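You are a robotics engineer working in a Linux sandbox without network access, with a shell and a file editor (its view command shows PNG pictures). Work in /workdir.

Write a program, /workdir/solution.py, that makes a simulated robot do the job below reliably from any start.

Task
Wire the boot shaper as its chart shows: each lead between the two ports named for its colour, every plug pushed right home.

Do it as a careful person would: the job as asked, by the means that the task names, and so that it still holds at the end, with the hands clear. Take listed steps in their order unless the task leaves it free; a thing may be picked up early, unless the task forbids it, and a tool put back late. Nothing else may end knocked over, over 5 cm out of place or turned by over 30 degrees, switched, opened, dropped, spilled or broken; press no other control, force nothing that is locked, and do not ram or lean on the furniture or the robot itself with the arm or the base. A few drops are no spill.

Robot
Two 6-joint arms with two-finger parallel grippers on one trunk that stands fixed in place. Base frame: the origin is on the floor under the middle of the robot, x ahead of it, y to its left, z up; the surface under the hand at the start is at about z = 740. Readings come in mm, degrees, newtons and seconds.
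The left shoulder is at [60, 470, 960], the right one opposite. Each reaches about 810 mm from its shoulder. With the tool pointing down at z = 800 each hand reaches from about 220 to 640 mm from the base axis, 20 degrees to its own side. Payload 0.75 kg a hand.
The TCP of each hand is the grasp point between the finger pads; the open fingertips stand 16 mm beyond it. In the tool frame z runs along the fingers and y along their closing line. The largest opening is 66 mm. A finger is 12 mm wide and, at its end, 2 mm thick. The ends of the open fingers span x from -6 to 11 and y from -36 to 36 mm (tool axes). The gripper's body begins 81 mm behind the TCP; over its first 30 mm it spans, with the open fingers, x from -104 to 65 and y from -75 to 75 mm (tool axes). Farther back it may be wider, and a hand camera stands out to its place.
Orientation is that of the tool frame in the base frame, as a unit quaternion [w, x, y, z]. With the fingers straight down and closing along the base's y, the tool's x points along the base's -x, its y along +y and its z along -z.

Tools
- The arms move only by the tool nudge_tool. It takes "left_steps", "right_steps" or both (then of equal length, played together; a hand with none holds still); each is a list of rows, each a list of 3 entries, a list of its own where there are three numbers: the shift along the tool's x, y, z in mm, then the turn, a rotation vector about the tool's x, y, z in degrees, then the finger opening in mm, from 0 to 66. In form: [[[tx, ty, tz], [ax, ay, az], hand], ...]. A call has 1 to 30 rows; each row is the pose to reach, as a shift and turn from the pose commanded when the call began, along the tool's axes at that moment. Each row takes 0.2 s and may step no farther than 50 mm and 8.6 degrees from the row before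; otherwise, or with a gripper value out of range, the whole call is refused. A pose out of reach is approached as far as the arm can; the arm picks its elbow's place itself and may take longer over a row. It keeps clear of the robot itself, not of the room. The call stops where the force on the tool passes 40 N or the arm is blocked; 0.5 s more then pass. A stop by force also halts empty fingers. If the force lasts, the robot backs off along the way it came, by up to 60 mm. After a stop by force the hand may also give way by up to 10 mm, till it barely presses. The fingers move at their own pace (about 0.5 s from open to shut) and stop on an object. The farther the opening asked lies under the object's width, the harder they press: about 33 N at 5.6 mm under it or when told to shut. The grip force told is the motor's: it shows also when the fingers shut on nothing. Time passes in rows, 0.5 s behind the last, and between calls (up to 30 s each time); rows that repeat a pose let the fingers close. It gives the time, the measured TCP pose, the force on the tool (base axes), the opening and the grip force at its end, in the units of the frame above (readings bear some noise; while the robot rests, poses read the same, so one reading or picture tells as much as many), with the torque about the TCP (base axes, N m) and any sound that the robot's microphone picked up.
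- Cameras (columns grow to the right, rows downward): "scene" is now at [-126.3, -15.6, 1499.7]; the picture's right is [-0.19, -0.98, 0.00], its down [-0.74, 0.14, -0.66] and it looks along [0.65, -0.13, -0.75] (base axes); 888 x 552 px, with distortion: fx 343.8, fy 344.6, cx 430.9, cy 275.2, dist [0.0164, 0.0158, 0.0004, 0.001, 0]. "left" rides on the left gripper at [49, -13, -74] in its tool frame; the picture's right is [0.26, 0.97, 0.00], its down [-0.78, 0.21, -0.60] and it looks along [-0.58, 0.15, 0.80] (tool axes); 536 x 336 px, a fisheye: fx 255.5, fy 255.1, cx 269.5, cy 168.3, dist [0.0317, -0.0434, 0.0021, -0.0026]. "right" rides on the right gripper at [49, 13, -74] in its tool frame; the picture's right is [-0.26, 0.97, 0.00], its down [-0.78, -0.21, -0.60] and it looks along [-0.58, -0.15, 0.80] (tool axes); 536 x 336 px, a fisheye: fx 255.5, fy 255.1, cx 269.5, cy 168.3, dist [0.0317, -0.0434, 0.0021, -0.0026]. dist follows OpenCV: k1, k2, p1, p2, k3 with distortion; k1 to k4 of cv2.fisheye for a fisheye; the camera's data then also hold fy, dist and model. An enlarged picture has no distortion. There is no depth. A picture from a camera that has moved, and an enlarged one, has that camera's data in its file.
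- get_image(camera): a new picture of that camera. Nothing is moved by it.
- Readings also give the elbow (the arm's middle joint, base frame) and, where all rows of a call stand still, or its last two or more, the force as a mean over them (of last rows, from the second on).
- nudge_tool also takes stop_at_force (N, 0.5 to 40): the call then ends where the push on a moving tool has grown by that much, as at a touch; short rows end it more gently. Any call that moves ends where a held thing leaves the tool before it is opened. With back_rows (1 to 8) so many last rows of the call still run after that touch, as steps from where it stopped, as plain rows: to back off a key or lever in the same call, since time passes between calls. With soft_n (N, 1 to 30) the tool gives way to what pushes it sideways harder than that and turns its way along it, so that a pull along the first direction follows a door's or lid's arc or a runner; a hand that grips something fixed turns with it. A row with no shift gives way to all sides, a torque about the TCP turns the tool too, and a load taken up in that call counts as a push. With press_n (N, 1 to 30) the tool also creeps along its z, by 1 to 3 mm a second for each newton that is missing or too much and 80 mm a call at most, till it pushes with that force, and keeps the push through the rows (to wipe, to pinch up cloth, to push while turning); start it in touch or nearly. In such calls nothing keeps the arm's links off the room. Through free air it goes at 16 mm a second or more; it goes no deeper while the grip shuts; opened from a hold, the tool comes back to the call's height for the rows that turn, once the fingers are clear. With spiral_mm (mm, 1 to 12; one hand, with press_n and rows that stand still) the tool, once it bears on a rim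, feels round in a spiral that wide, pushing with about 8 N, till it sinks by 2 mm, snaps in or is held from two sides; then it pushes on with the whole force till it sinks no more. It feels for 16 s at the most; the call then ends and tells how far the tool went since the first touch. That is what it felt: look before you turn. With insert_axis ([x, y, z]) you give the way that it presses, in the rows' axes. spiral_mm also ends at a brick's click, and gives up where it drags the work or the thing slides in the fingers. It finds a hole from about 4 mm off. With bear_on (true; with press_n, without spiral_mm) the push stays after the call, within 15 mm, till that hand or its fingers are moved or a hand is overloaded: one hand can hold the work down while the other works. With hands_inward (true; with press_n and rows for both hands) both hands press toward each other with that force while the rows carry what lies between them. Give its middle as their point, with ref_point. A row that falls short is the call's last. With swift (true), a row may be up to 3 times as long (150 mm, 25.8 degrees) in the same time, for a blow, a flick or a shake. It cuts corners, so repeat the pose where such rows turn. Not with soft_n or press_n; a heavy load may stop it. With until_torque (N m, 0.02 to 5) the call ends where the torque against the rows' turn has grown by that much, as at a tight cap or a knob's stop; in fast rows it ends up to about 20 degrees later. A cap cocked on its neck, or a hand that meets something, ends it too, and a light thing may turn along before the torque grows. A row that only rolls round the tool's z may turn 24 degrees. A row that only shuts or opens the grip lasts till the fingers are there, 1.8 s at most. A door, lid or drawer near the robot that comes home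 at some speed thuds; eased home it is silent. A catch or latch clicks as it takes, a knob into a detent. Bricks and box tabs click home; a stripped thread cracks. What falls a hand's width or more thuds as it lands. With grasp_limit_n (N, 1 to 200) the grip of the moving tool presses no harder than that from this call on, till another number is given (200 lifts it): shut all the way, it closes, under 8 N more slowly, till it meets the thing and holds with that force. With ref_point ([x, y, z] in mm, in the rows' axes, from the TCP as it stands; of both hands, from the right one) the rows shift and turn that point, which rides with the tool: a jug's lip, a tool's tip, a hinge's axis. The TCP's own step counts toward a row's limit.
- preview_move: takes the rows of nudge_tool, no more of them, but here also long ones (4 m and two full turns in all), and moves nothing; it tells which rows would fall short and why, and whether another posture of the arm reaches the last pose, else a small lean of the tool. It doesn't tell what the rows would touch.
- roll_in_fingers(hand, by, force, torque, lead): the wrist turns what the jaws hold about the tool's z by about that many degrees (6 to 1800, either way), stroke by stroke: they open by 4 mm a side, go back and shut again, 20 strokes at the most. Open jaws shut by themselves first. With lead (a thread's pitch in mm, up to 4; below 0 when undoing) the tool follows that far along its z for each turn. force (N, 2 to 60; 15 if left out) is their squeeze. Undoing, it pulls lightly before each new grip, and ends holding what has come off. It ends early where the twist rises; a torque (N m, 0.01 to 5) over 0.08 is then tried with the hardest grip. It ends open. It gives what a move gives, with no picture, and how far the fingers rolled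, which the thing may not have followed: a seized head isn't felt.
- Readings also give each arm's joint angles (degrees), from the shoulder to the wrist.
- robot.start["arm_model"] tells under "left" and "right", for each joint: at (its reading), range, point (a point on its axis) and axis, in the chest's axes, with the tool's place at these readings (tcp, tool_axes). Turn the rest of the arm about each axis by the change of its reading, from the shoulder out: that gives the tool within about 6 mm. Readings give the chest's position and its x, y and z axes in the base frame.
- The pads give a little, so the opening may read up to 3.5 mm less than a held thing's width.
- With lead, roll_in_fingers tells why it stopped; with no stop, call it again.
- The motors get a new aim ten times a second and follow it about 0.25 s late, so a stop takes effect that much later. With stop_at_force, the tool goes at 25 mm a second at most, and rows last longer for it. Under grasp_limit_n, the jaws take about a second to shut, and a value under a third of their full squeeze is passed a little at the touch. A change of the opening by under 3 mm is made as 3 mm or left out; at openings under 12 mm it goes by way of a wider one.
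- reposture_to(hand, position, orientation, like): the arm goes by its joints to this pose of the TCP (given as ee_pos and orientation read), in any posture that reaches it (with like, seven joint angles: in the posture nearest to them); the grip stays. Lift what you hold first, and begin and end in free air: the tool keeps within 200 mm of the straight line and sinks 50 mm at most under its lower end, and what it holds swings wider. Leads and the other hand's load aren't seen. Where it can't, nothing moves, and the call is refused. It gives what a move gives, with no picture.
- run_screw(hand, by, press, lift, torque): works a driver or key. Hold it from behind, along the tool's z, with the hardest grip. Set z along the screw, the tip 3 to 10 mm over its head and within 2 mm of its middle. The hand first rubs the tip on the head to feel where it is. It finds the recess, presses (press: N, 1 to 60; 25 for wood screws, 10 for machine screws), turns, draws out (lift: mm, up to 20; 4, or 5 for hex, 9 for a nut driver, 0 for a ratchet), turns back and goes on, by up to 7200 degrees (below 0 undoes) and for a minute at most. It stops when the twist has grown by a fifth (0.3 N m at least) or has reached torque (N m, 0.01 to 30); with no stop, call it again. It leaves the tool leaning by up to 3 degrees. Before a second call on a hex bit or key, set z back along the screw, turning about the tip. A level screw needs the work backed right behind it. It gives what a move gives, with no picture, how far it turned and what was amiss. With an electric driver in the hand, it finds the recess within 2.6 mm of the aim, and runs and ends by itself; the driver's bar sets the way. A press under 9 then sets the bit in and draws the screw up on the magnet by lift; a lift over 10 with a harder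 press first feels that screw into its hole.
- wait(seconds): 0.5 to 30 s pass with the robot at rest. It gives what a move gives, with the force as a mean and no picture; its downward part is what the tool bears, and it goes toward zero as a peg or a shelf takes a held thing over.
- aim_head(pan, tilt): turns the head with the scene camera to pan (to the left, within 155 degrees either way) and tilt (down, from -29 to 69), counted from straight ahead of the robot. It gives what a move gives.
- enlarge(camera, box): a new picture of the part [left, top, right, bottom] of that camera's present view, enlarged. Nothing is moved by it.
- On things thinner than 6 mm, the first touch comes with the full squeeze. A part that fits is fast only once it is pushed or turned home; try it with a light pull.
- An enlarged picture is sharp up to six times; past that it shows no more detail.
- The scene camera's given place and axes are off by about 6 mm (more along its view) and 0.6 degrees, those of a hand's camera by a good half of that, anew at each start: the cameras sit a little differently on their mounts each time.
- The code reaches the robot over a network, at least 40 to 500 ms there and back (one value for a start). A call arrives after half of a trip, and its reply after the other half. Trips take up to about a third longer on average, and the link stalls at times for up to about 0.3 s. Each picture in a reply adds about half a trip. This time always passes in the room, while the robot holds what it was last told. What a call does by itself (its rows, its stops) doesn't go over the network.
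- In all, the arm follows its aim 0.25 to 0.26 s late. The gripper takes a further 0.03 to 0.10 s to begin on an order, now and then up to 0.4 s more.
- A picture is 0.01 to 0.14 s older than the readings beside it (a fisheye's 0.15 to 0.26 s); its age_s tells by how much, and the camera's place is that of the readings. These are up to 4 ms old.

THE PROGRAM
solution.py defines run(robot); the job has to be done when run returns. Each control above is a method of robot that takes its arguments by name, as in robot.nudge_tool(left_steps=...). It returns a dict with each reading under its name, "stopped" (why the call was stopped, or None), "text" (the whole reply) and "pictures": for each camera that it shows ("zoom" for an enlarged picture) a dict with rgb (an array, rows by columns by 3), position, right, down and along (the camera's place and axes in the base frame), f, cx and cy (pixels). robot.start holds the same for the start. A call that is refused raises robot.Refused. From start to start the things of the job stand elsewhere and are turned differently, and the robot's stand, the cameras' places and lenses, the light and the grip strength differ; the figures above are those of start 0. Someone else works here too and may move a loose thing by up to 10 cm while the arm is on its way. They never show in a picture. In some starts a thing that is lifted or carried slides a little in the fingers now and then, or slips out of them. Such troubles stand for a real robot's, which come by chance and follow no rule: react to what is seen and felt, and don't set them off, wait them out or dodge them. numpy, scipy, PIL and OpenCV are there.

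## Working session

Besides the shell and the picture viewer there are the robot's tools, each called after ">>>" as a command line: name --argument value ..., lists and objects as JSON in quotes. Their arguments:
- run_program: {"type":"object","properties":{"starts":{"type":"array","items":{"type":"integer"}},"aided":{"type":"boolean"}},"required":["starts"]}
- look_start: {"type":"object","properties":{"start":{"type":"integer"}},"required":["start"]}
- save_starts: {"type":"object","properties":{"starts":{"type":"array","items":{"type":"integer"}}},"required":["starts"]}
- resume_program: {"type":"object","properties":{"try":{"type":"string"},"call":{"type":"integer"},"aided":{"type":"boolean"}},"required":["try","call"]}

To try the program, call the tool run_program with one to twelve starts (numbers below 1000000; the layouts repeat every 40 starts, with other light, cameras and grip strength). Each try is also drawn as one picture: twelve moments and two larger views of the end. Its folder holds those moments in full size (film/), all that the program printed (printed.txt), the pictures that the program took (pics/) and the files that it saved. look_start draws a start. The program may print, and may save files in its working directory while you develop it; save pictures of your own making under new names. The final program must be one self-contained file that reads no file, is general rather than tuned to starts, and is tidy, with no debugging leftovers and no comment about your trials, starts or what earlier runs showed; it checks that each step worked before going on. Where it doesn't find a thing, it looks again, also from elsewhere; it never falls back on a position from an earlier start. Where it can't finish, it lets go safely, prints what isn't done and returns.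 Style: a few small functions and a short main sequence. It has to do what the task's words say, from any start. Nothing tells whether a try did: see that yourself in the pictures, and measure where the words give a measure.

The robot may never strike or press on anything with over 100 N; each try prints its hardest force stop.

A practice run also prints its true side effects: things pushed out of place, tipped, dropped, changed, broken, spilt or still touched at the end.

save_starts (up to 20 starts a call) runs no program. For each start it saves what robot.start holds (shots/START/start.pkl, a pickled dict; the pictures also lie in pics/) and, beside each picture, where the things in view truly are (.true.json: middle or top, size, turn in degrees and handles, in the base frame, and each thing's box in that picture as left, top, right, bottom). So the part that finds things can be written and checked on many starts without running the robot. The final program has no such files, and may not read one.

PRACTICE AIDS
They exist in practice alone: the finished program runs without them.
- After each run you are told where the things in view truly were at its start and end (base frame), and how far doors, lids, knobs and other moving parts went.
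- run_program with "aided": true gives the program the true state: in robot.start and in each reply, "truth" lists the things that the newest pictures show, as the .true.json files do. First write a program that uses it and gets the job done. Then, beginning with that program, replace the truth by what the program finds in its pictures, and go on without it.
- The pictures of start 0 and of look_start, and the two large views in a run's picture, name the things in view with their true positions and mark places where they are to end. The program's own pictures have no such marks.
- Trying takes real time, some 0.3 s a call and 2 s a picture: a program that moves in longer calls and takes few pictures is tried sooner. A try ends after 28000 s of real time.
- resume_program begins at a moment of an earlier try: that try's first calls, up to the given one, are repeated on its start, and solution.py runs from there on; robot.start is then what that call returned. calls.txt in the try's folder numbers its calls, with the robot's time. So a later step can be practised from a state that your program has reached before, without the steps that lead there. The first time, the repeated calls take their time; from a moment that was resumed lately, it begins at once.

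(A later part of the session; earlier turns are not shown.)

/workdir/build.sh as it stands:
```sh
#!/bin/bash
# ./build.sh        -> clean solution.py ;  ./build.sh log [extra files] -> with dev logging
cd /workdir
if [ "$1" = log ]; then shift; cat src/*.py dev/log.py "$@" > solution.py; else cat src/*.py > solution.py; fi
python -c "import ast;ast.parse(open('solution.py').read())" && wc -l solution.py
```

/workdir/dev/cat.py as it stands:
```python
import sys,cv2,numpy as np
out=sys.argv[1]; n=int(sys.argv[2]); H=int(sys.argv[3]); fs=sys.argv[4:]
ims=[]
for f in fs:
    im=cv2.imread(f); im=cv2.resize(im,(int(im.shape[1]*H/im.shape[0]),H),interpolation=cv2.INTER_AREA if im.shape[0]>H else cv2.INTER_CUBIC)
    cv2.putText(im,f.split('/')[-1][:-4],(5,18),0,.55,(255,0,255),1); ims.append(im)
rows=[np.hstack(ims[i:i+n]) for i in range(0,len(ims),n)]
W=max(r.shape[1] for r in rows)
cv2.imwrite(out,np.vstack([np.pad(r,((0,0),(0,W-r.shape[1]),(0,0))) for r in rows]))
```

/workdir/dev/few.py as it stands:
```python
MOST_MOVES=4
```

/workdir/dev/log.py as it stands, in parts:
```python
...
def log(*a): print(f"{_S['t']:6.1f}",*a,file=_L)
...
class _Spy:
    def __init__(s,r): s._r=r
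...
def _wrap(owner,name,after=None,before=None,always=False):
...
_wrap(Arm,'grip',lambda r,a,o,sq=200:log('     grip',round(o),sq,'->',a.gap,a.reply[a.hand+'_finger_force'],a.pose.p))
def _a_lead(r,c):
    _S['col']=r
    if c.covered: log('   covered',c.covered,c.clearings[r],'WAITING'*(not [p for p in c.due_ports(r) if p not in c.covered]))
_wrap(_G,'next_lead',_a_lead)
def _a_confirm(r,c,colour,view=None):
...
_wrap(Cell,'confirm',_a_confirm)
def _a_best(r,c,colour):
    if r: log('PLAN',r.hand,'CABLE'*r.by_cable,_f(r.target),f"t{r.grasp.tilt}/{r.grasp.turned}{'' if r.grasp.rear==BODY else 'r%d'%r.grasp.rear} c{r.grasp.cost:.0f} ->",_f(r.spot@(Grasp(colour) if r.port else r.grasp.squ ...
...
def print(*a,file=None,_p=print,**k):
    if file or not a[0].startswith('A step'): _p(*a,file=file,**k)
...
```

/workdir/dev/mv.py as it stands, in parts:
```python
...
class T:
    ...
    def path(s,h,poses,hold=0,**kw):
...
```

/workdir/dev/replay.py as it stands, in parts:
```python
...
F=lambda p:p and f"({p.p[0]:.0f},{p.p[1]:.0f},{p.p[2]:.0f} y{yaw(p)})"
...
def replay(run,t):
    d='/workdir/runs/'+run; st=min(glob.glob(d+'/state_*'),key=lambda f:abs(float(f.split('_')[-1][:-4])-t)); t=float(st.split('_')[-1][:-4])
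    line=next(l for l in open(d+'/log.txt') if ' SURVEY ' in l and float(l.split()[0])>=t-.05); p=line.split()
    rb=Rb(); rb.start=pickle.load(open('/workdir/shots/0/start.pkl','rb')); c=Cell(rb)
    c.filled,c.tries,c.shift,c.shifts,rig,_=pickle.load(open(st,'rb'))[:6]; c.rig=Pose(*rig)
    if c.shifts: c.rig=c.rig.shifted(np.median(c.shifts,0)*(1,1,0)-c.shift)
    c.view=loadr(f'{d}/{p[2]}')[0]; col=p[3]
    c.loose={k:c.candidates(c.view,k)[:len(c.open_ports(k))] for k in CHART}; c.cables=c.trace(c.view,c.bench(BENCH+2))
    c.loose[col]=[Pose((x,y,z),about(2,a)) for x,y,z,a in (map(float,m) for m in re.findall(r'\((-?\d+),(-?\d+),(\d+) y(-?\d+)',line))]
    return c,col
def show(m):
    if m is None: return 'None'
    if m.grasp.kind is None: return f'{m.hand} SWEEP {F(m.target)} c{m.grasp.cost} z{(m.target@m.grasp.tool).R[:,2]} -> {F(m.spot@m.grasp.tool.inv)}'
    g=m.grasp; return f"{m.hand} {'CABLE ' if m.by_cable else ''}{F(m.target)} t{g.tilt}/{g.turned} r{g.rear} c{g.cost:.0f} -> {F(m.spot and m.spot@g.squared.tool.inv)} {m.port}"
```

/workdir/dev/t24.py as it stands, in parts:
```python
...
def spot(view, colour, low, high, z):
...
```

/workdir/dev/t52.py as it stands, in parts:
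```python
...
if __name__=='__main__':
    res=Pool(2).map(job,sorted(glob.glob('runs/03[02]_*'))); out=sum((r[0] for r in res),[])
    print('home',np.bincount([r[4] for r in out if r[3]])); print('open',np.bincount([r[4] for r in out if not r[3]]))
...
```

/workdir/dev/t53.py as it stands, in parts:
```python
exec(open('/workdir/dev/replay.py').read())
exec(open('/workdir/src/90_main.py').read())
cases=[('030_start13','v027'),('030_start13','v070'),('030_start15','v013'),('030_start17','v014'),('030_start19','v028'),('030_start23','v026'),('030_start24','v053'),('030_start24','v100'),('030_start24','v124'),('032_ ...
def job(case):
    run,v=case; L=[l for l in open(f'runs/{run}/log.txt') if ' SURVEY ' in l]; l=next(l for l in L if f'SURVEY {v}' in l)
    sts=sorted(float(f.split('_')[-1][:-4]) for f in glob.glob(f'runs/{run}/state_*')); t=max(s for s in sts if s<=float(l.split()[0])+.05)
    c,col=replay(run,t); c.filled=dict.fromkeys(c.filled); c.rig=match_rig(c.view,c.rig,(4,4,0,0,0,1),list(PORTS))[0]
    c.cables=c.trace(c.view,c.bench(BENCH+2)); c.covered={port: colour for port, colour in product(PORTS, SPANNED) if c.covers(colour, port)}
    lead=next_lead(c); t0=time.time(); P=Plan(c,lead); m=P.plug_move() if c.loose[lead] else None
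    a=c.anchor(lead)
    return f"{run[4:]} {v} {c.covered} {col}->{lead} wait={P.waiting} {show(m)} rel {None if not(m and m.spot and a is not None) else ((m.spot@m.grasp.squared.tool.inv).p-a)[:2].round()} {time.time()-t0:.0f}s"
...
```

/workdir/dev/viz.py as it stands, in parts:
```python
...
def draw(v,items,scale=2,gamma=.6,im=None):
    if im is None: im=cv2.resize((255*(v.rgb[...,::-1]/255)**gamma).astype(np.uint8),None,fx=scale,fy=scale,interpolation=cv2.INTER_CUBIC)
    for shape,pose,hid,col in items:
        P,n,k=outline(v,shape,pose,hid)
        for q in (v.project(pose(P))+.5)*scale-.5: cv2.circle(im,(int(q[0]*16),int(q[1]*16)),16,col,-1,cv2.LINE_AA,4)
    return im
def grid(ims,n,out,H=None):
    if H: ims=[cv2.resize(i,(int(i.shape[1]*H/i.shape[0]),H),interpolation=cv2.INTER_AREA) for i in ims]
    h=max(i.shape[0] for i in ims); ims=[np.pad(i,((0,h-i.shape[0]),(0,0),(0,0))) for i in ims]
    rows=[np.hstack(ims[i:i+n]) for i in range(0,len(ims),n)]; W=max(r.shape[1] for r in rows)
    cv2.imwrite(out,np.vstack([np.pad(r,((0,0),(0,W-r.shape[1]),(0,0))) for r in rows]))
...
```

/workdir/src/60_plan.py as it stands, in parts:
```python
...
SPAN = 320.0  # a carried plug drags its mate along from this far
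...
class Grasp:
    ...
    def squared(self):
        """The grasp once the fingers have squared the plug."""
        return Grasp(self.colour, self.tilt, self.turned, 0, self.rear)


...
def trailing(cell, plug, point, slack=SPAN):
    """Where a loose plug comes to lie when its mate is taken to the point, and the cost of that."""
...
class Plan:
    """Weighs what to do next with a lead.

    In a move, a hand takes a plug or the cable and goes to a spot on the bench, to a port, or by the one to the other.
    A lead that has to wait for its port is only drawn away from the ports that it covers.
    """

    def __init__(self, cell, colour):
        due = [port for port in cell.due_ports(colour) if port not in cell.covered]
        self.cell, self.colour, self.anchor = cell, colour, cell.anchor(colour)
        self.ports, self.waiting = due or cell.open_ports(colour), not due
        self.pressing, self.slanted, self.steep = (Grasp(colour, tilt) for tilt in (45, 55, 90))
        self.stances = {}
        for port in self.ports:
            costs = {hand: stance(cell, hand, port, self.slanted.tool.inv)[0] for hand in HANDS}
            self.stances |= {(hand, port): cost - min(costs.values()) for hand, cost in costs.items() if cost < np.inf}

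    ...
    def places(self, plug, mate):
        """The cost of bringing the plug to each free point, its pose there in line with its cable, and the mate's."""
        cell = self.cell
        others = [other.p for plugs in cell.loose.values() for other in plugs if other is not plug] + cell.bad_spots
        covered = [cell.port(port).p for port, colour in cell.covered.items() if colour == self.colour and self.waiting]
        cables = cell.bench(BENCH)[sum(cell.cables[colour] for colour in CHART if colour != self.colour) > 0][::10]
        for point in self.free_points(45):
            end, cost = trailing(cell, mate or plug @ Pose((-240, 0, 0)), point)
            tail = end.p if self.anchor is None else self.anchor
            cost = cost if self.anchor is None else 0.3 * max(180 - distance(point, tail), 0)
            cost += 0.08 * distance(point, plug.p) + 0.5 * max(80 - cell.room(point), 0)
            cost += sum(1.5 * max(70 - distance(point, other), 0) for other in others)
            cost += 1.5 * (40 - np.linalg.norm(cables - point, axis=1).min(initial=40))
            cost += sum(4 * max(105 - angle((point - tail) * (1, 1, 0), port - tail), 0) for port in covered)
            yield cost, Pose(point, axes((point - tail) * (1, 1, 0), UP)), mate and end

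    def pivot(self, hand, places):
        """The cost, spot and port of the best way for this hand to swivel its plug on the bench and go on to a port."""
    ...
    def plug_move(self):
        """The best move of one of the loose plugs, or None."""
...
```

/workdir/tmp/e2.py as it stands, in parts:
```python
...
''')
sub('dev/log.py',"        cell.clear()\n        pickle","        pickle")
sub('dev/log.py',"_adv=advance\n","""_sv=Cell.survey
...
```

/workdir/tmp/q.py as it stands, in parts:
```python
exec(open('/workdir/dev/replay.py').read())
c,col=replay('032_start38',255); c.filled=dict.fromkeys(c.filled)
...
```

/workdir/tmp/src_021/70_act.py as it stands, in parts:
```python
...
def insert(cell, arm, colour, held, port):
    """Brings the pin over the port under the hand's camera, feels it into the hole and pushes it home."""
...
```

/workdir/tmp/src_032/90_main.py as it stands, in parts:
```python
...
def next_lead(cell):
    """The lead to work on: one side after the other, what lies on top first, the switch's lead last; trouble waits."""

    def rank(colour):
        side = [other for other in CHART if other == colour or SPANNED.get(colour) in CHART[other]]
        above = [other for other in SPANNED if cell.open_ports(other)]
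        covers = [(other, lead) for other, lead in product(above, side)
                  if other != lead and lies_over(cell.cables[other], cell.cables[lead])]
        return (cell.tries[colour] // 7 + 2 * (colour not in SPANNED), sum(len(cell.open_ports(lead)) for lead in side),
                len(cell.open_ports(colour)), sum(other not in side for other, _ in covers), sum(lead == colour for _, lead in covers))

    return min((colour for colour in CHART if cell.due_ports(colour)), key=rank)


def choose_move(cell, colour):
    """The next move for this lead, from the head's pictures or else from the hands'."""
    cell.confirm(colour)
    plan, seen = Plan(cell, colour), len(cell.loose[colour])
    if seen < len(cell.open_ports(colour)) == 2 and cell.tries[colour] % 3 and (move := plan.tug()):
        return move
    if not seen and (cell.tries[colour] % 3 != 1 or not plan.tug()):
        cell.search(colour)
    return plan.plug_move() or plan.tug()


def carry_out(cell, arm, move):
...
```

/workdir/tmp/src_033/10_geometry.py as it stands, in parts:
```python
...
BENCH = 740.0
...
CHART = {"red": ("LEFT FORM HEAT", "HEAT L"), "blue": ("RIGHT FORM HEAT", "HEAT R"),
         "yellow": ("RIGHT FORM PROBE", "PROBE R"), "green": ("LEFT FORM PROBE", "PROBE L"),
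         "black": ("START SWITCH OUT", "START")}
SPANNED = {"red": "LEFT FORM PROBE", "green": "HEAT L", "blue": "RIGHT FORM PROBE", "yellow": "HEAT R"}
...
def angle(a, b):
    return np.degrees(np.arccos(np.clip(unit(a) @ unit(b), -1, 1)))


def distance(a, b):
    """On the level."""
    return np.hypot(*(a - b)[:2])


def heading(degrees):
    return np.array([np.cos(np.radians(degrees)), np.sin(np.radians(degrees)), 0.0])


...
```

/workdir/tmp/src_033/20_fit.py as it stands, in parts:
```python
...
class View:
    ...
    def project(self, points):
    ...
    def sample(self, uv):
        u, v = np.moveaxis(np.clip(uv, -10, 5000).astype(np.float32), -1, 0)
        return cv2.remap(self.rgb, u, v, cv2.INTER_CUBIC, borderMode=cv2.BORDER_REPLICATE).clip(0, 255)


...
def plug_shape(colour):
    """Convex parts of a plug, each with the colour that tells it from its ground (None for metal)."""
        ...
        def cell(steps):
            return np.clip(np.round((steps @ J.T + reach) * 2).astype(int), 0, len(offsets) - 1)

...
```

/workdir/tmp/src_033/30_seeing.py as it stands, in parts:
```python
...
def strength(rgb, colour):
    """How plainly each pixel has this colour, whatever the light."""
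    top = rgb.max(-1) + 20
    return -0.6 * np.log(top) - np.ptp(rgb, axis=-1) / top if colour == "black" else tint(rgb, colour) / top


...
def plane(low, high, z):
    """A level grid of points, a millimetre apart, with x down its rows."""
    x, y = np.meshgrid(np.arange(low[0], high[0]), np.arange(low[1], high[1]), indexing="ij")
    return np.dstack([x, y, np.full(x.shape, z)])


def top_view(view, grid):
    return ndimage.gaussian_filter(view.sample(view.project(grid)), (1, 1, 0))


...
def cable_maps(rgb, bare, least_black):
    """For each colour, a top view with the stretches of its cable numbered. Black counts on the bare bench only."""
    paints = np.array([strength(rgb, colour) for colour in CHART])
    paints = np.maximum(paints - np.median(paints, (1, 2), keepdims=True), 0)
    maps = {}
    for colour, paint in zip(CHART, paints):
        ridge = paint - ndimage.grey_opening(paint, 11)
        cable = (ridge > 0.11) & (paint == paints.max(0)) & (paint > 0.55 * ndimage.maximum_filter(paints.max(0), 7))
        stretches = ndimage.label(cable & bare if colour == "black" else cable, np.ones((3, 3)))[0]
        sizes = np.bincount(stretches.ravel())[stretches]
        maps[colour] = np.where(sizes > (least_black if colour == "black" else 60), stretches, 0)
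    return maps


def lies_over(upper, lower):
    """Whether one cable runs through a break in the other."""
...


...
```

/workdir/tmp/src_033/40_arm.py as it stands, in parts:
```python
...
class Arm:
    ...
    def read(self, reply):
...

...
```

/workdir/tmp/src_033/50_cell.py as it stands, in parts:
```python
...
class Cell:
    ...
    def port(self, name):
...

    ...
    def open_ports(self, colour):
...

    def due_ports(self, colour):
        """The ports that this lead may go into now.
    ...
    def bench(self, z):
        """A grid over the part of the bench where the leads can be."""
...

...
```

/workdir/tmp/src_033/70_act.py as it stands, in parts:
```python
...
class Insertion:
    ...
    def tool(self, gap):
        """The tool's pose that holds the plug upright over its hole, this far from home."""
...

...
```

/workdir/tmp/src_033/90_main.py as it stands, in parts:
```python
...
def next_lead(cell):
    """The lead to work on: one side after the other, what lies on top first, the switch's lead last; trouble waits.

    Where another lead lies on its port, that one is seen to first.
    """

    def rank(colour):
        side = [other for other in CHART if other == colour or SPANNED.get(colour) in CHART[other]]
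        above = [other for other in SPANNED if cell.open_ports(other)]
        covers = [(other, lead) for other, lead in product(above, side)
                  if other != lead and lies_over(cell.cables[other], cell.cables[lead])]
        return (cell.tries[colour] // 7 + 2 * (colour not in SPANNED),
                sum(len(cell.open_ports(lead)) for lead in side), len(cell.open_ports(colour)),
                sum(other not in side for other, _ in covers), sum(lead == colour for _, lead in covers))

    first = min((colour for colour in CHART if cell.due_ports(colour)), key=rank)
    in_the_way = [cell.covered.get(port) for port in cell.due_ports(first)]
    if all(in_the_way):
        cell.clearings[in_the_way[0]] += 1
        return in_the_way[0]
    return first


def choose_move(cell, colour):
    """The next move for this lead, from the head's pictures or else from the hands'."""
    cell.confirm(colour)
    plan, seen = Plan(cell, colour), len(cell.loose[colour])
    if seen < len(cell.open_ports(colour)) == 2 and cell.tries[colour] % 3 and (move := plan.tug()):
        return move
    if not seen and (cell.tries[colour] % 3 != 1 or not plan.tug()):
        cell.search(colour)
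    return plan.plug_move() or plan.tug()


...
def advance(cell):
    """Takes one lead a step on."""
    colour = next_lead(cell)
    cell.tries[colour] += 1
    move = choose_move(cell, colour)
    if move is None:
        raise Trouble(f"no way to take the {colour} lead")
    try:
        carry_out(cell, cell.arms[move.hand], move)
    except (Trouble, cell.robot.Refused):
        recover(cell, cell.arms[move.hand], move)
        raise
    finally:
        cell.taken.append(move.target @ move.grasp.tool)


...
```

View /workdir/tmp/a.png

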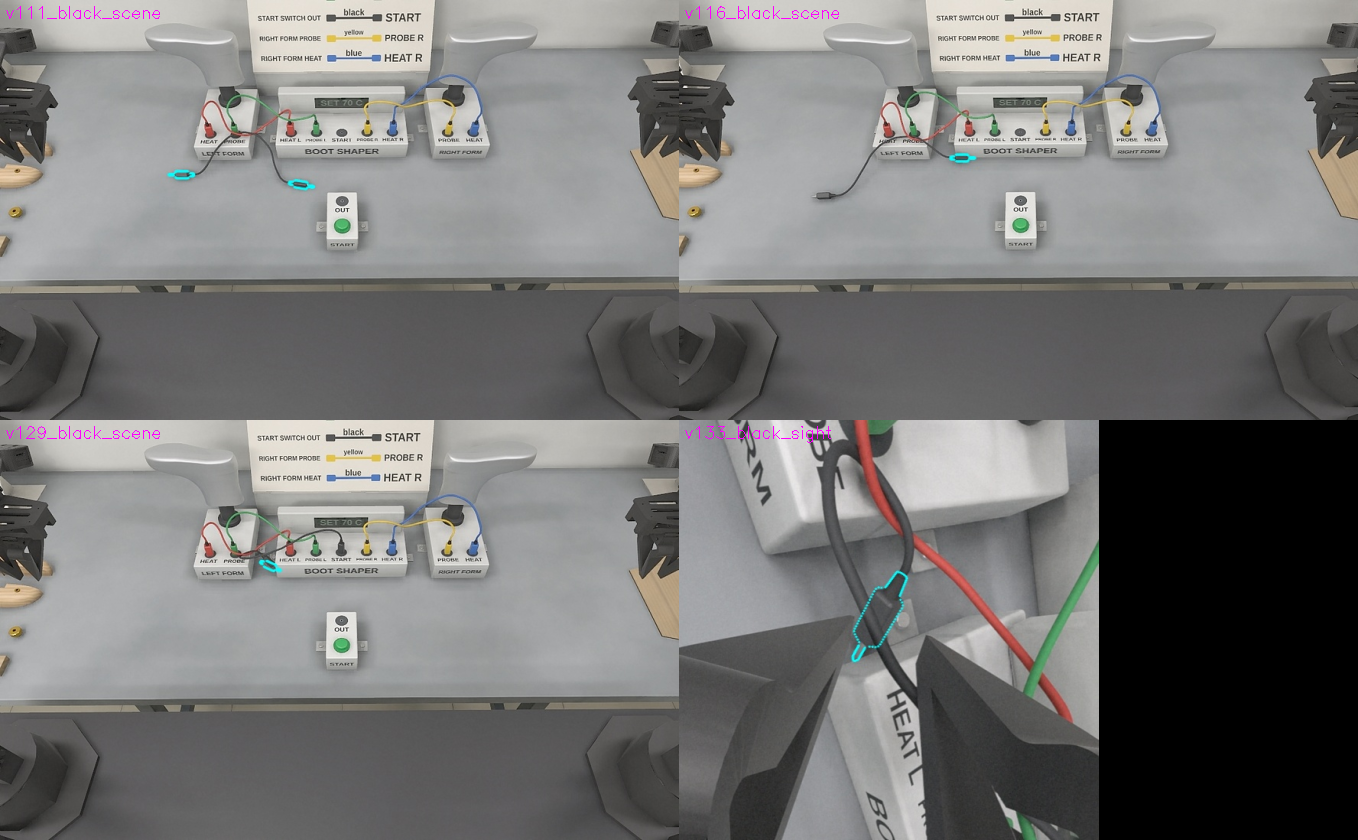

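```bash
cd /workdir && cat > dev/t54.py <<'E'
exec(open('/workdir/dev/replay.py').read())
from multiprocessing import Pool
runs={}
for d in sorted(glob.glob('runs/02[579]_*')+glob.glob('runs/03[02]_*')):
    if glob.glob(d+'/state_*'): runs[int(d.split('start')[1])%40]=d[5:]
def job(k):
    try: c,col=replay(runs[k],0)
    except Exception as e: return f'{k} {e!r}'[:60]
    s=''
    for a,b in product(CHART,CHART):
        if a!=b and lies_over(c.cables[a],c.cables[b]): s+=f' {a[:3]}>{b[:3]}'
    near=(ndimage.maximum_filter(c.cables['black'],15)>0)&(c.cables['red']>0)
    return f"{k}:{s}{' X' if near.any() else ''}"
print(' | '.join(Pool(2).map(job,sorted(runs))))
ims=[]
for d in sorted(glob.glob('runs/03[02]_*')):
    f=sorted(glob.glob(d+'/v*black_scene.jpg'))
    if f:
        im=cv2.imread(f[0]); h,w=im.shape[:2]; im=im[int(h*.17):int(h*.66),int(w*.08):int(w*.58)].copy(); cv2.putText(im,d[5:],(3,14),0,.5,(255,0,255)); ims.append(im)
grid(ims,5,'tmp/a.png',200)
E
python dev/t54.py
```

```text
0: gre>blu | 1: X | 2: gre>blu | 3: blu>gre X | 4: gre>yel | 5: | 6: | 8: gre>blu X | 9: | 10: | 11: blu>gre X | 12: blu>gre gre>blu | 13: blu>gre X | 14: gre>blu X | 15: blu>yel yel>gre | 16: | 17: red>bla X | 18: yel>gre | 19: gre>blu | 20: X | 21: | 22: blu>yel blu>gre gre>yel | 23: gre>yel | 24: gre>blu | 25: gre>yel X | 26: blu>yel gre>yel bla>red X | 27: blu>yel blu>gre | 28: red>bla gre>blu X | 29: gre>blu X | 30: X | 31: | 32: yel>blu gre>yel | 33: red>bla gre>blu X | 34: red>bla yel>gre X | 35: X | 36: | 37: | 38: yel>gre | 39: yel>gre
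```

View /workdir/tmp/a.png

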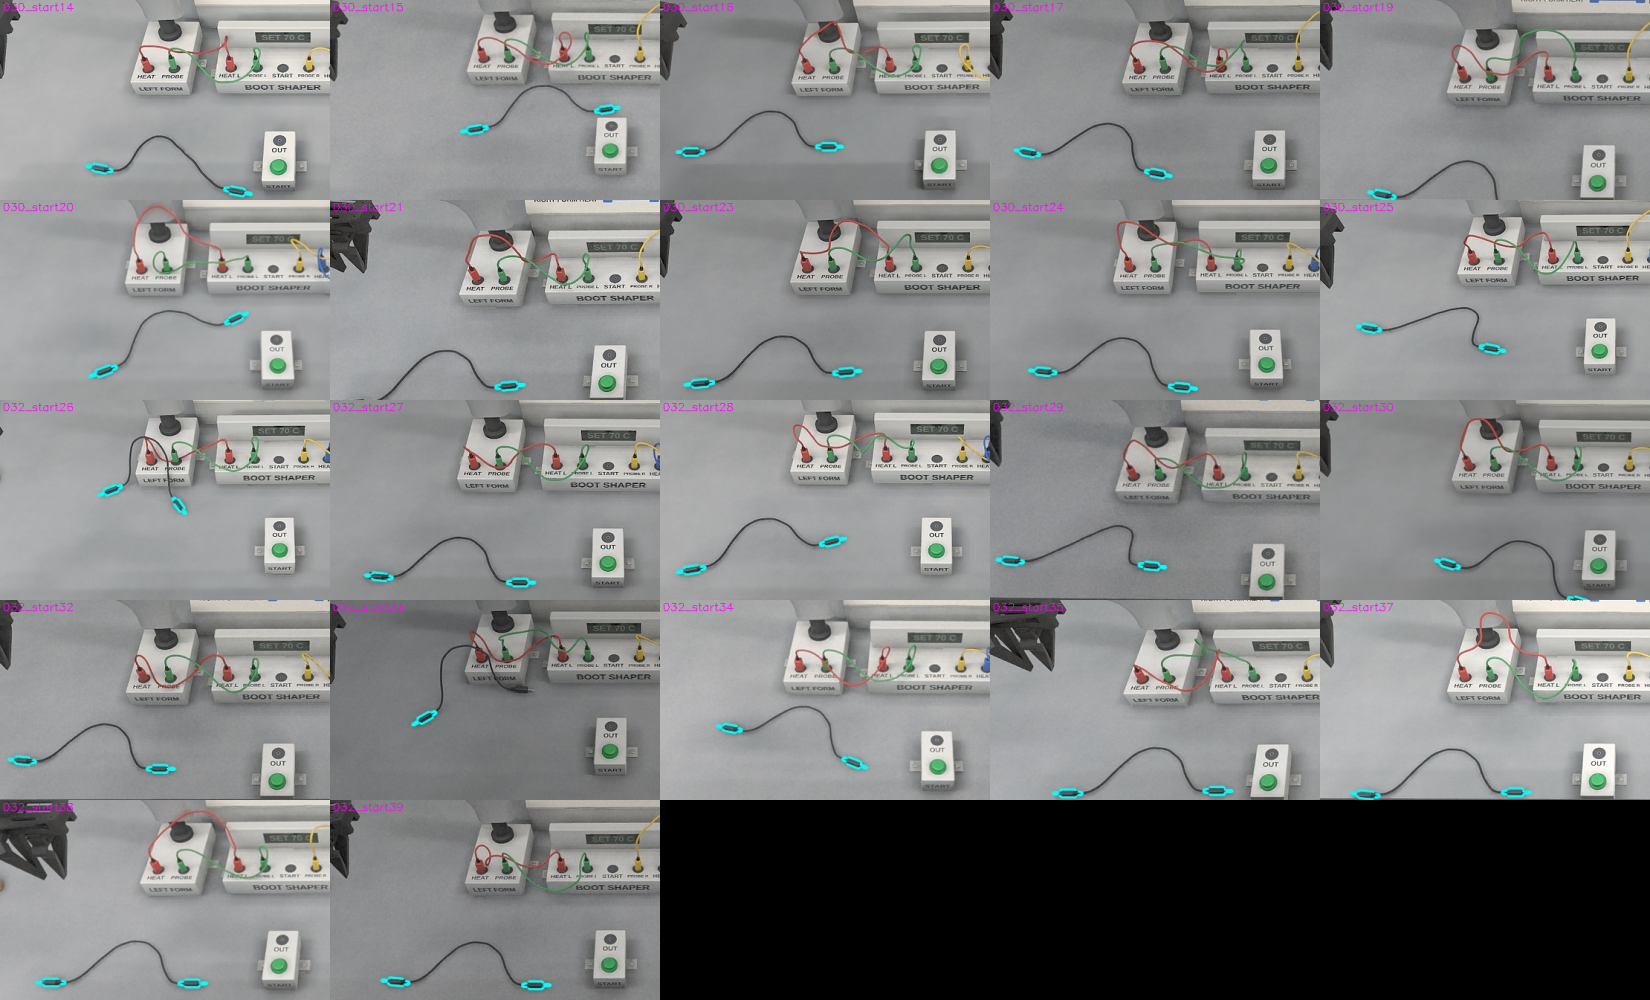

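```bash
cd /workdir && cat > dev/t55.py <<'E'
exec(open('/workdir/dev/replay.py').read())
runs={}
for d in sorted(glob.glob('runs/02[579]_*')+glob.glob('runs/03[02]_*')):
    if glob.glob(d+'/state_*'): runs[int(d.split('start')[1])%40]=d[5:]
ims=[]
for k in (1,3,8,11,13,14,17,20,25,26,28,29,30,33,34,35):
    c,col=replay(runs[k],0); G=c.bench(BENCH+2)
    near=(ndimage.maximum_filter(c.cables['black'],15)>0)&(c.cables['red']>0)
    m=np.argwhere(near).mean(0).astype(int); p=G[m[0],m[1]]
    g=plane(p[:2]-(90,170),p[:2]+(90,170),BENCH+2)[::-1,::-1]
    im=(255*(c.view.sample(c.view.project(g))[...,::-1]/255)**.7).astype(np.uint8).copy(); cv2.putText(im,str(k),(3,14),0,.5,(255,0,255)); ims.append(im)
grid(ims,4,'tmp/a.png',210)
E
python dev/t55.py; cd runs; python ../dev/cat.py ../tmp/b.png 3 280 $(grep SURVEY 033_start26/log.txt | awk 'NR>=2&&NR<=7{print "033_start26/"$3"*.jpg"}') 
```

```text
(no output)
```

View /workdir/tmp/a.png

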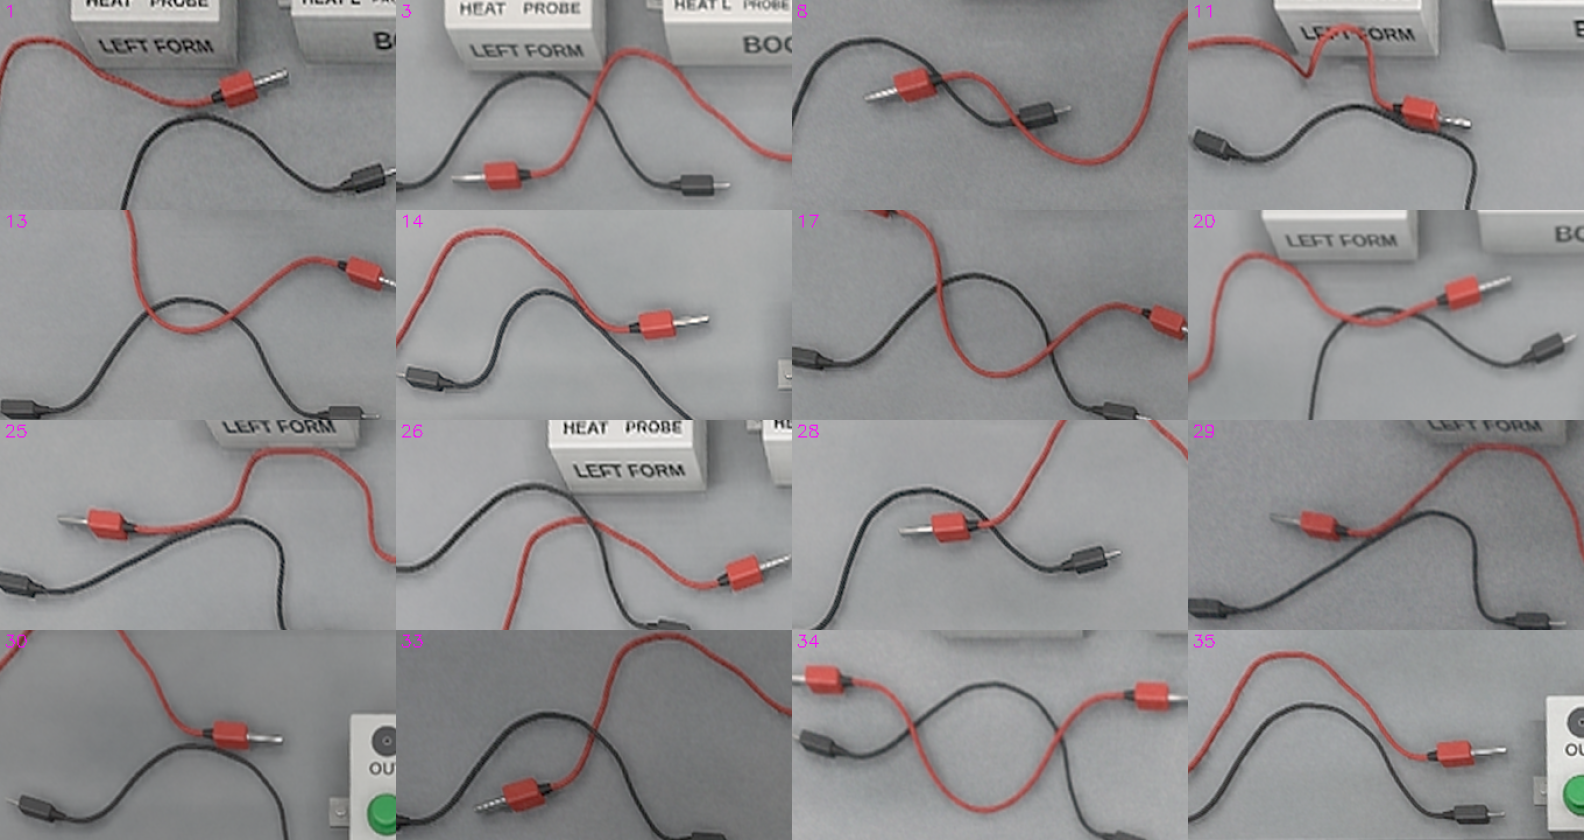

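View /workdir/tmp/b.png

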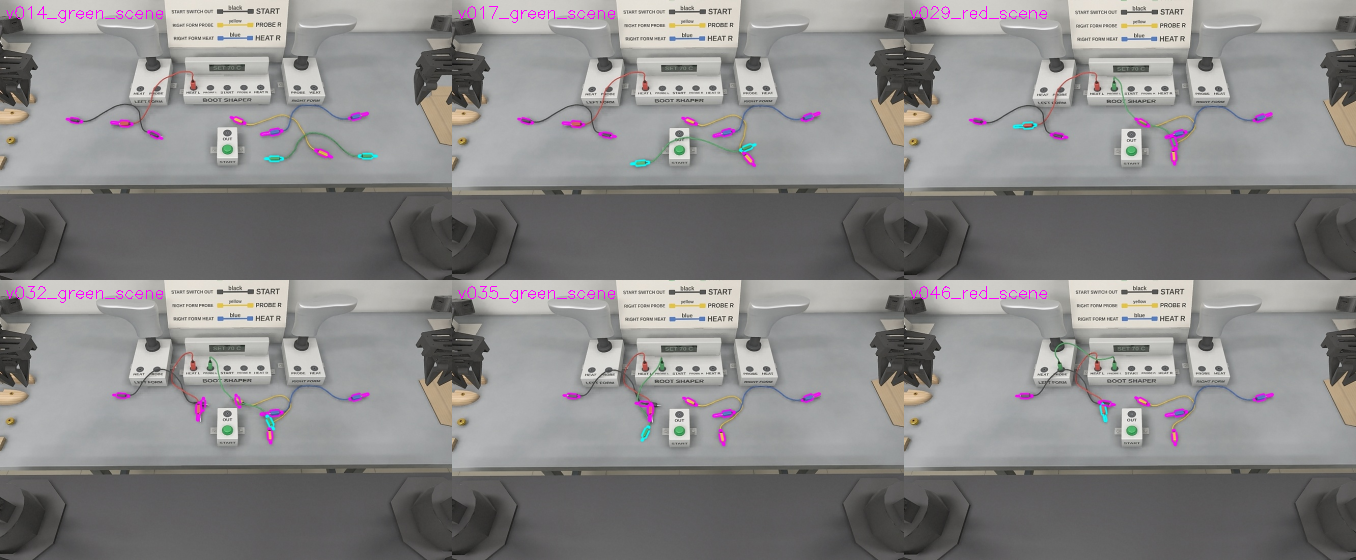

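```bash
cd /workdir && cat > dev/t56.py <<'E'
exec(open('/workdir/dev/replay.py').read())
from multiprocessing import Pool
runs=[d[5:] for d in sorted(glob.glob('runs/02[579]_*')+glob.glob('runs/03[023]_*')) if glob.glob(d+'/state_*') and 'SURVEY' in open(d+'/log.txt').read()]
def dip(paint,upper,lower):
    # least colour of the lower cable along its ridge, where the upper one is close by on both sides
    ways=[np.round(np.outer((-1,1),heading(a)[:2])*9).astype(int) for a in range(0,180,12)]
    def flanked(m): return np.max([np.minimum(*[np.roll(m,w,(0,1)) for w in way]) for way in ways],0)
    lo=ndimage.binary_erosion(lower>0); up=ndimage.binary_erosion(upper>0)
    x=flanked(lo)&flanked(up); n=ndimage.label(ndimage.binary_dilation(x,iterations=3))
    out=[]
    for k in range(1,n[1]+1):
        m=x&(n[0]==k); c=np.argwhere(m).mean(0).round().astype(int); around=paint[c[0]-12:c[0]+13,c[1]-12:c[1]+13].max()
        out.append(f"{m.sum()}:{paint[m].mean()/around:.2f}")
    return out
def job(r):
    c,col=replay(r,0); G=c.bench(BENCH+2); rgb=top_view(c.view,G)
    p=strength(rgb,'red'); p=np.maximum(p-np.median(p),0)
    return int(r.split('start')[1])%40,r[:3],dip(p,c.cables['black'],c.cables['red'])
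for k,r,o in sorted(Pool(2).map(job,runs)):
    if o: print(k,r,o)
E
python dev/t56.py
```

```text
17 030 ['4:0.95', '3:0.93']
26 032 ['3:0.41']
26 033 ['1:0.52']
33 032 ['5:0.52']
33 033 ['4:0.56']
34 032 ['5:0.98', '9:0.95']
34 033 ['6:0.97', '9:0.95']
```

```bash
cd /workdir && cat > dev/t57.py <<'E'
exec(open('/workdir/dev/replay.py').read())
from multiprocessing import Pool
runs=[d[5:] for d in sorted(glob.glob('runs/02[579]_*')+glob.glob('runs/03[023]_*')) if glob.glob(d+'/state_*') and 'SURVEY' in open(d+'/log.txt').read()]
def job(r):
    c,col=replay(r,0); G=c.bench(BENCH+2); rgb=top_view(c.view,G); out=[]
    p=strength(rgb,'red'); p=np.maximum(p-np.median(p),0)
    for th in (.65,.72,.8):
        m=(c.cables['red']>0)&(p>th*ndimage.maximum_filter(p*(c.cables['red']>0),15))
        L=ndimage.label(m,np.ones((3,3)))[0]; L=np.where(np.bincount(L.ravel())[L]>30,L,0)
        broken=ndimage.maximum_filter(L,19)>ndimage.minimum_filter(np.where(L,L,L.max()),19)
        out.append(int((broken&(c.cables['black']>0)).sum()))
    return int(r.split('start')[1])%40,r[:3],out
for k,r,o in sorted(Pool(2).map(job,runs)):
    if any(o): print(k,r,o)
E
python dev/t57.py
```

```text
26 032 [60, 54, 47]
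26 033 [53, 48, 40]
33 032 [69, 55, 44]
33 033 [60, 49, 40]
```

```bash
cd /workdir && cat > tmp/e4.py <<'E'
import sys; sys.path.insert(0,'dev'); from ed import sub
sub('30','''        stretches = ndimage.label(cable & bare if colour == "black" else cable, np.ones((3, 3)))[0]
''','''        cable &= bare if colour == "black" else paint > 0.66 * ndimage.maximum_filter(paint * cable, 15)
        stretches = ndimage.label(cable, np.ones((3, 3)))[0]
''')
sub('60','''    def __init__(self, cell, colour):
        due = [port for port in cell.due_ports(colour) if port not in cell.covered]
''','''    def __init__(self, cell, colour, aside):
        due = [port for port in cell.due_ports(colour) if port not in cell.covered and not aside]
''')
sub('60','''    A lead that has to wait for its port is only drawn away from the ports that it covers.
''','''    A lead that has to wait is only drawn aside, off the ports and the cables that it lies on.
''')
sub('60','''            cost += sum(4 * max(105 - angle((point - tail) * (1, 1, 0), port - tail), 0) for port in covered)
''','''            cost += sum(4 * max(105 - angle((point - tail) * (1, 1, 0), port - tail), 0) for port in covered)
            if self.waiting and self.anchor is None:
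                cost += 5 * (60 - np.linalg.norm(cables[:, None] - np.linspace(point, tail), axis=2).min(initial=60))
''')
sub('90','''    """The lead to work on: one side after the other, what lies on top first, the switch's lead last; trouble waits.

    Where another lead lies on its port, that one is seen to first.
    """
''','''    """The lead to work on: one side after the other, what lies on top first, the switch's lead last; trouble waits."""
''')
sub('90','''    first = min((colour for colour in CHART if cell.due_ports(colour)), key=rank)
    in_the_way = [cell.covered.get(port) for port in cell.due_ports(first)]
    if all(in_the_way):
        cell.clearings[in_the_way[0]] += 1
        return in_the_way[0]
    return first


def choose_move(cell, colour):
''','''    return min((colour for colour in CHART if cell.due_ports(colour)), key=rank)


def in_the_way(cell, colour):
    """The lead to be moved before this one, or None: the switch's if it lies on top, else one that covers the port."""
    if colour in SPANNED and cell.clearings["black"] < 3 and len(cell.open_ports("black")) == 2:
        if lies_over(cell.cables["black"], cell.cables[colour]):
            return "black"
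    covers = [cell.covered.get(port) for port in cell.due_ports(colour)]
    return covers[0] if all(covers) else None


def choose_move(cell, colour, aside):
''')
sub('90','Plan(cell, colour), len','Plan(cell, colour, aside), len')
sub('90','''    cell.tries[colour] += 1
    move = choose_move(cell, colour)
''','''    if other := in_the_way(cell, colour):
        colour = other
        cell.clearings[colour] += 1
    cell.tries[colour] += 1
    move = choose_move(cell, colour, aside=other == "black")
''')
sub('dev/log.py',"""def _a_lead(r,c):
    _S['col']=r
    if c.covered: log('   covered',c.covered,c.clearings[r],'WAITING'*(not [p for p in c.due_ports(r) if p not in c.covered]))
_wrap(_G,'next_lead',_a_lead)""","""def _a_lead(r,c,col):
    _S['col']=r or col
    if c.covered or r: log('   covered',c.covered,col,'WAY '+r if r else '')
_wrap(_G,'in_the_way',_a_lead)""")
sub('dev/log.py','def _a_best(r,c,colour):','def _a_best(r,c,colour,aside):')
E
python tmp/e4.py; cat > dev/t58.py <<'E'
exec(open('/workdir/dev/replay.py').read())
exec(open('/workdir/src/90_main.py').read())
from multiprocessing import Pool
runs={}
for d in sorted(glob.glob('runs/02[579]_*')+glob.glob('runs/03[023]_*')):
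    if glob.glob(d+'/state_*') and 'SURVEY' in open(d+'/log.txt').read(): runs[int(d.split('start')[1])]=d[5:]
def job(k):
    c,col=replay(runs[k],0); c.filled={}; s=''
    for a,b in product(CHART,CHART):
        if a!=b and lies_over(c.cables[a],c.cables[b]): s+=f' {a[:3]}>{b[:3]}'
    col=next_lead(c); o=in_the_way(c,col)
    if o: s+=f" {[F(p) for p in c.loose[o]]} "+show(Plan(c,o,True).plug_move())
    return f"{k}:{s} [{col[:3]}]"
print(' | '.join(Pool(2).map(job,sorted(runs))))
E
python dev/t58.py
```

```text
0: gre>blu [red] | 1: [red] | 2: gre>blu [red] | 3: blu>gre [blu] | 4: gre>yel [red] | 5: [red] | 6: [red] | 8: gre>blu [red] | 9: [red] | 10: [red] | 11: blu>gre [blu] | 12: blu>gre gre>blu [red] | 13: blu>gre [blu] | 14: gre>blu [red] | 15: blu>yel yel>gre [blu] | 16: [red] | 17: red>bla [red] | 18: yel>gre [blu] | 19: gre>blu [red] | 20: [red] | 21: [red] | 22: blu>gre gre>yel [red] | 23: gre>yel [red] | 24: [red] | 25: gre>yel [red] | 26: blu>yel gre>yel bla>red ['(470,489,746 y78)', '(410,229,746 y-114)'] left (410,229,746 y-114) t72/0 r3 c0 -> (315,474,746 y-174) None [red] | 27: blu>yel blu>gre [blu] | 28: red>bla gre>blu [red] | 29: gre>blu [red] | 30: [red] | 31: [red] | 32: yel>blu gre>yel [red] | 33: red>bla gre>blu bla>red ['(356,551,746 y84)', '(341,270,746 y-84)'] left (356,551,746 y84) t72/0 r3 c0 -> (337,373,746 y92) None [red] | 34: red>bla yel>gre [blu] | 35: [red] | 36: [red] | 37: [red] | 38: yel>gre [blu] | 39: yel>gre [blu] | 44: gre>yel [red] | 46: [red] | 48: gre>blu [red] | 49: [red] | 52: blu>gre gre>blu [red] | 58: yel>gre [blu] | 62: blu>gre [blu] | 71: [red]
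```

```bash
cd /workdir && python - <<'E'
import sys; sys.path.insert(0,'dev'); from ed import sub
sub('60','''                cost += 5 * (60 - np.linalg.norm(cables[:, None] - np.linspace(point, tail), axis=2).min(initial=60))
''','''                apart = np.linalg.norm(cables[:, None] - np.linspace(point, tail), axis=2).min(initial=60)
                cost += 5 * (60 - apart) + 2 * (SPAN - distance(point, tail))
''')
sub('30','.sum() > 25','.sum() > 20')
E
python dev/t58.py | tr '|' '\n' | grep -E "bla>|^ *(22|24|6|36|31|1):"; cat > tmp/q.py <<'E'
exec(open('/workdir/dev/replay.py').read())
ims=[]
for r in('033_start26','033_start33'):
    c,col=replay(r,0); c.filled={}; P=Plan(c,'black',True); m=P.plug_move(); laid=m.spot@m.grasp.squared.tool.inv
    mate=next(p for p in c.loose['black'] if p is not m.target); end=trailing(c,mate,laid.p)[0]
    im=draw(c.view,[(plug_shape('black'),p,(),(0,255,255)) for p in(laid,end)]+[(plug_shape('black'),m.target,(),(255,0,255))],1); ims.append(im[60:420])
grid(ims,1,'tmp/a.png')
E
python tmp/q.py
```

```text
 1: [red] 
 6: [red] 
 22: blu>yel blu>gre gre>yel [red] 
 24: gre>blu [red] 
 26: blu>yel gre>yel bla>red ['(470,489,746 y78)', '(410,229,746 y-114)'] left (470,489,746 y78) t72/0 r3 c0 -> (315,534,746 y107) None [red] 
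 31: [red] 
 33: red>bla gre>blu bla>red ['(356,551,746 y84)', '(341,270,746 y-84)'] left (341,270,746 y-84) t55/0 r3 c0 -> (337,193,746 y-93) None [red] 
 36: [red] 
```

View /workdir/tmp/a.png

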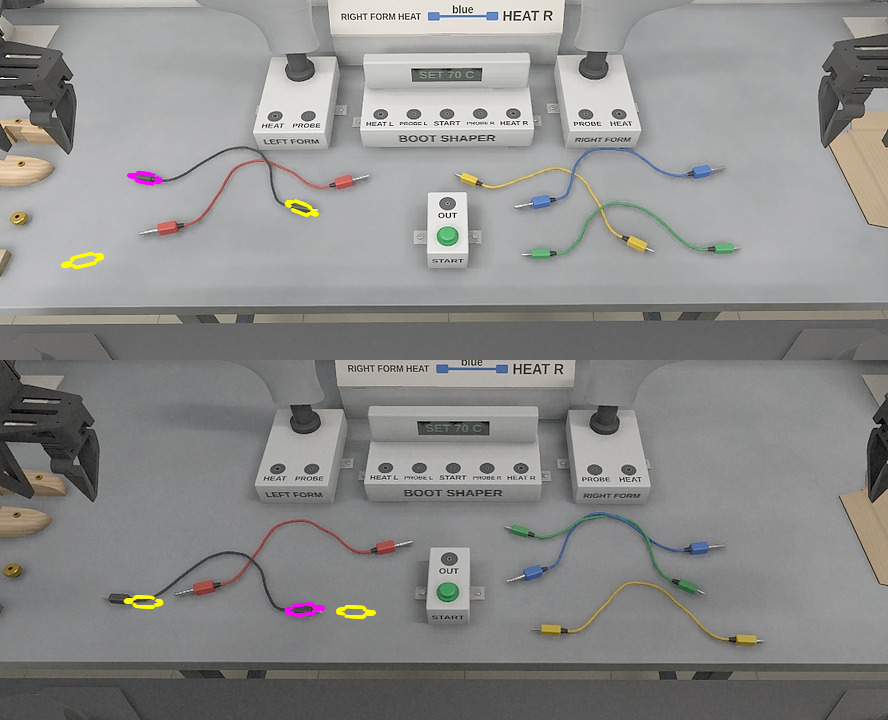

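```bash
cd /workdir && python - <<'E'
import sys; sys.path.insert(0,'dev'); from ed import sub
sub('60','''        cables = cell.bench(BENCH)[sum(cell.cables[colour] for colour in CHART if colour != self.colour) > 0][::10]
''','''        rest = [colour for colour in CHART if colour != self.colour]
        cables = np.vstack([cell.bench(BENCH)[sum(cell.cables[colour] for colour in rest) > 0][::10],
                            *(other((x, 0, 0)) for colour in rest for other in cell.loose[colour] for x in (0, 25))])
''')
E
python dev/t58.py | tr '|' '\n' | grep -E "bla>"; sed -i 's/Plan(c,lead)/Plan(c,lead,False)/; s/lead=next_lead(c);/lead=next_lead(c); lead=in_the_way(c,lead) or lead;/' dev/t53.py; python dev/t53.py | cut -c1-190 | grep True; echo "MOST_MOVES=7" > dev/few.py; ./build.sh log dev/few.py
```

```text
 26: blu>yel gre>yel bla>red ['(470,489,746 y78)', '(410,229,746 y-114)'] left (470,489,746 y78) t72/0 r3 c0 -> (315,534,746 y107) None [red] 
 33: red>bla gre>blu bla>red ['(356,551,746 y84)', '(341,270,746 y-84)'] left (341,270,746 y-84) t55/0 r3 c0 -> (337,193,746 y-93) None [red] 
start19 v028 {'LEFT FORM PROBE': 'red'} green->red wait=True left (368,331,748 y102) t90/0 r3 c0 -> (314,131,748 y-169) None rel [-168.  -33.] 0s
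start23 v026 {'LEFT FORM PROBE': 'red', 'PROBE R': 'green'} green->red wait=True left (503,417,748 y156) t72/180 r3 c45 -> (429,76,748 y-139) None rel [-110.  -93.] 0s
start24 v053 {'LEFT FORM PROBE': 'red'} green->red wait=True left (418,108,748 y162) t90/180 r3 c0 -> (383,30,748 y-167) None rel [-154.  -33.] 0s
start26 v031 {'LEFT FORM PROBE': 'red', 'PROBE R': 'green'} green->red wait=True left (462,327,748 y78) t90/0 r3 c0 -> (428,84,748 y-167) None rel [-153.  -33.] 0s
start27 v074 {'LEFT FORM PROBE': 'red'} green->red wait=True left (434,115,748 y-149) t90/180 r3 c0 -> (437,48,748 y-150) None rel [-112.  -63.] 0s
start28 v027 {'LEFT FORM PROBE': 'red', 'PROBE R': 'green'} green->red wait=True left (437,327,748 y108) t90/180 r3 c0 -> (433,83,748 y-168) None rel [-155.  -33.] 0s
start33 v030 {'LEFT FORM PROBE': 'red'} green->red wait=True left (421,384,748 y102) t72/0 r3 c0 -> (395,167,748 y-179) None rel [-198.   -3.] 0s
start37 v024 {'LEFT FORM PROBE': 'red'} green->red wait=True left (402,363,748 y114) t90/0 r-24 c40 -> (314,127,748 y-168) None rel [-167.  -33.] 0s
start38 v081 {'LEFT FORM PROBE': 'red'} green->red wait=True left (447,462,748 y89) t72/180 r3 c0 -> (423,106,748 y-125) None rel [-109. -153.] 0s
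1724 solution.py
```

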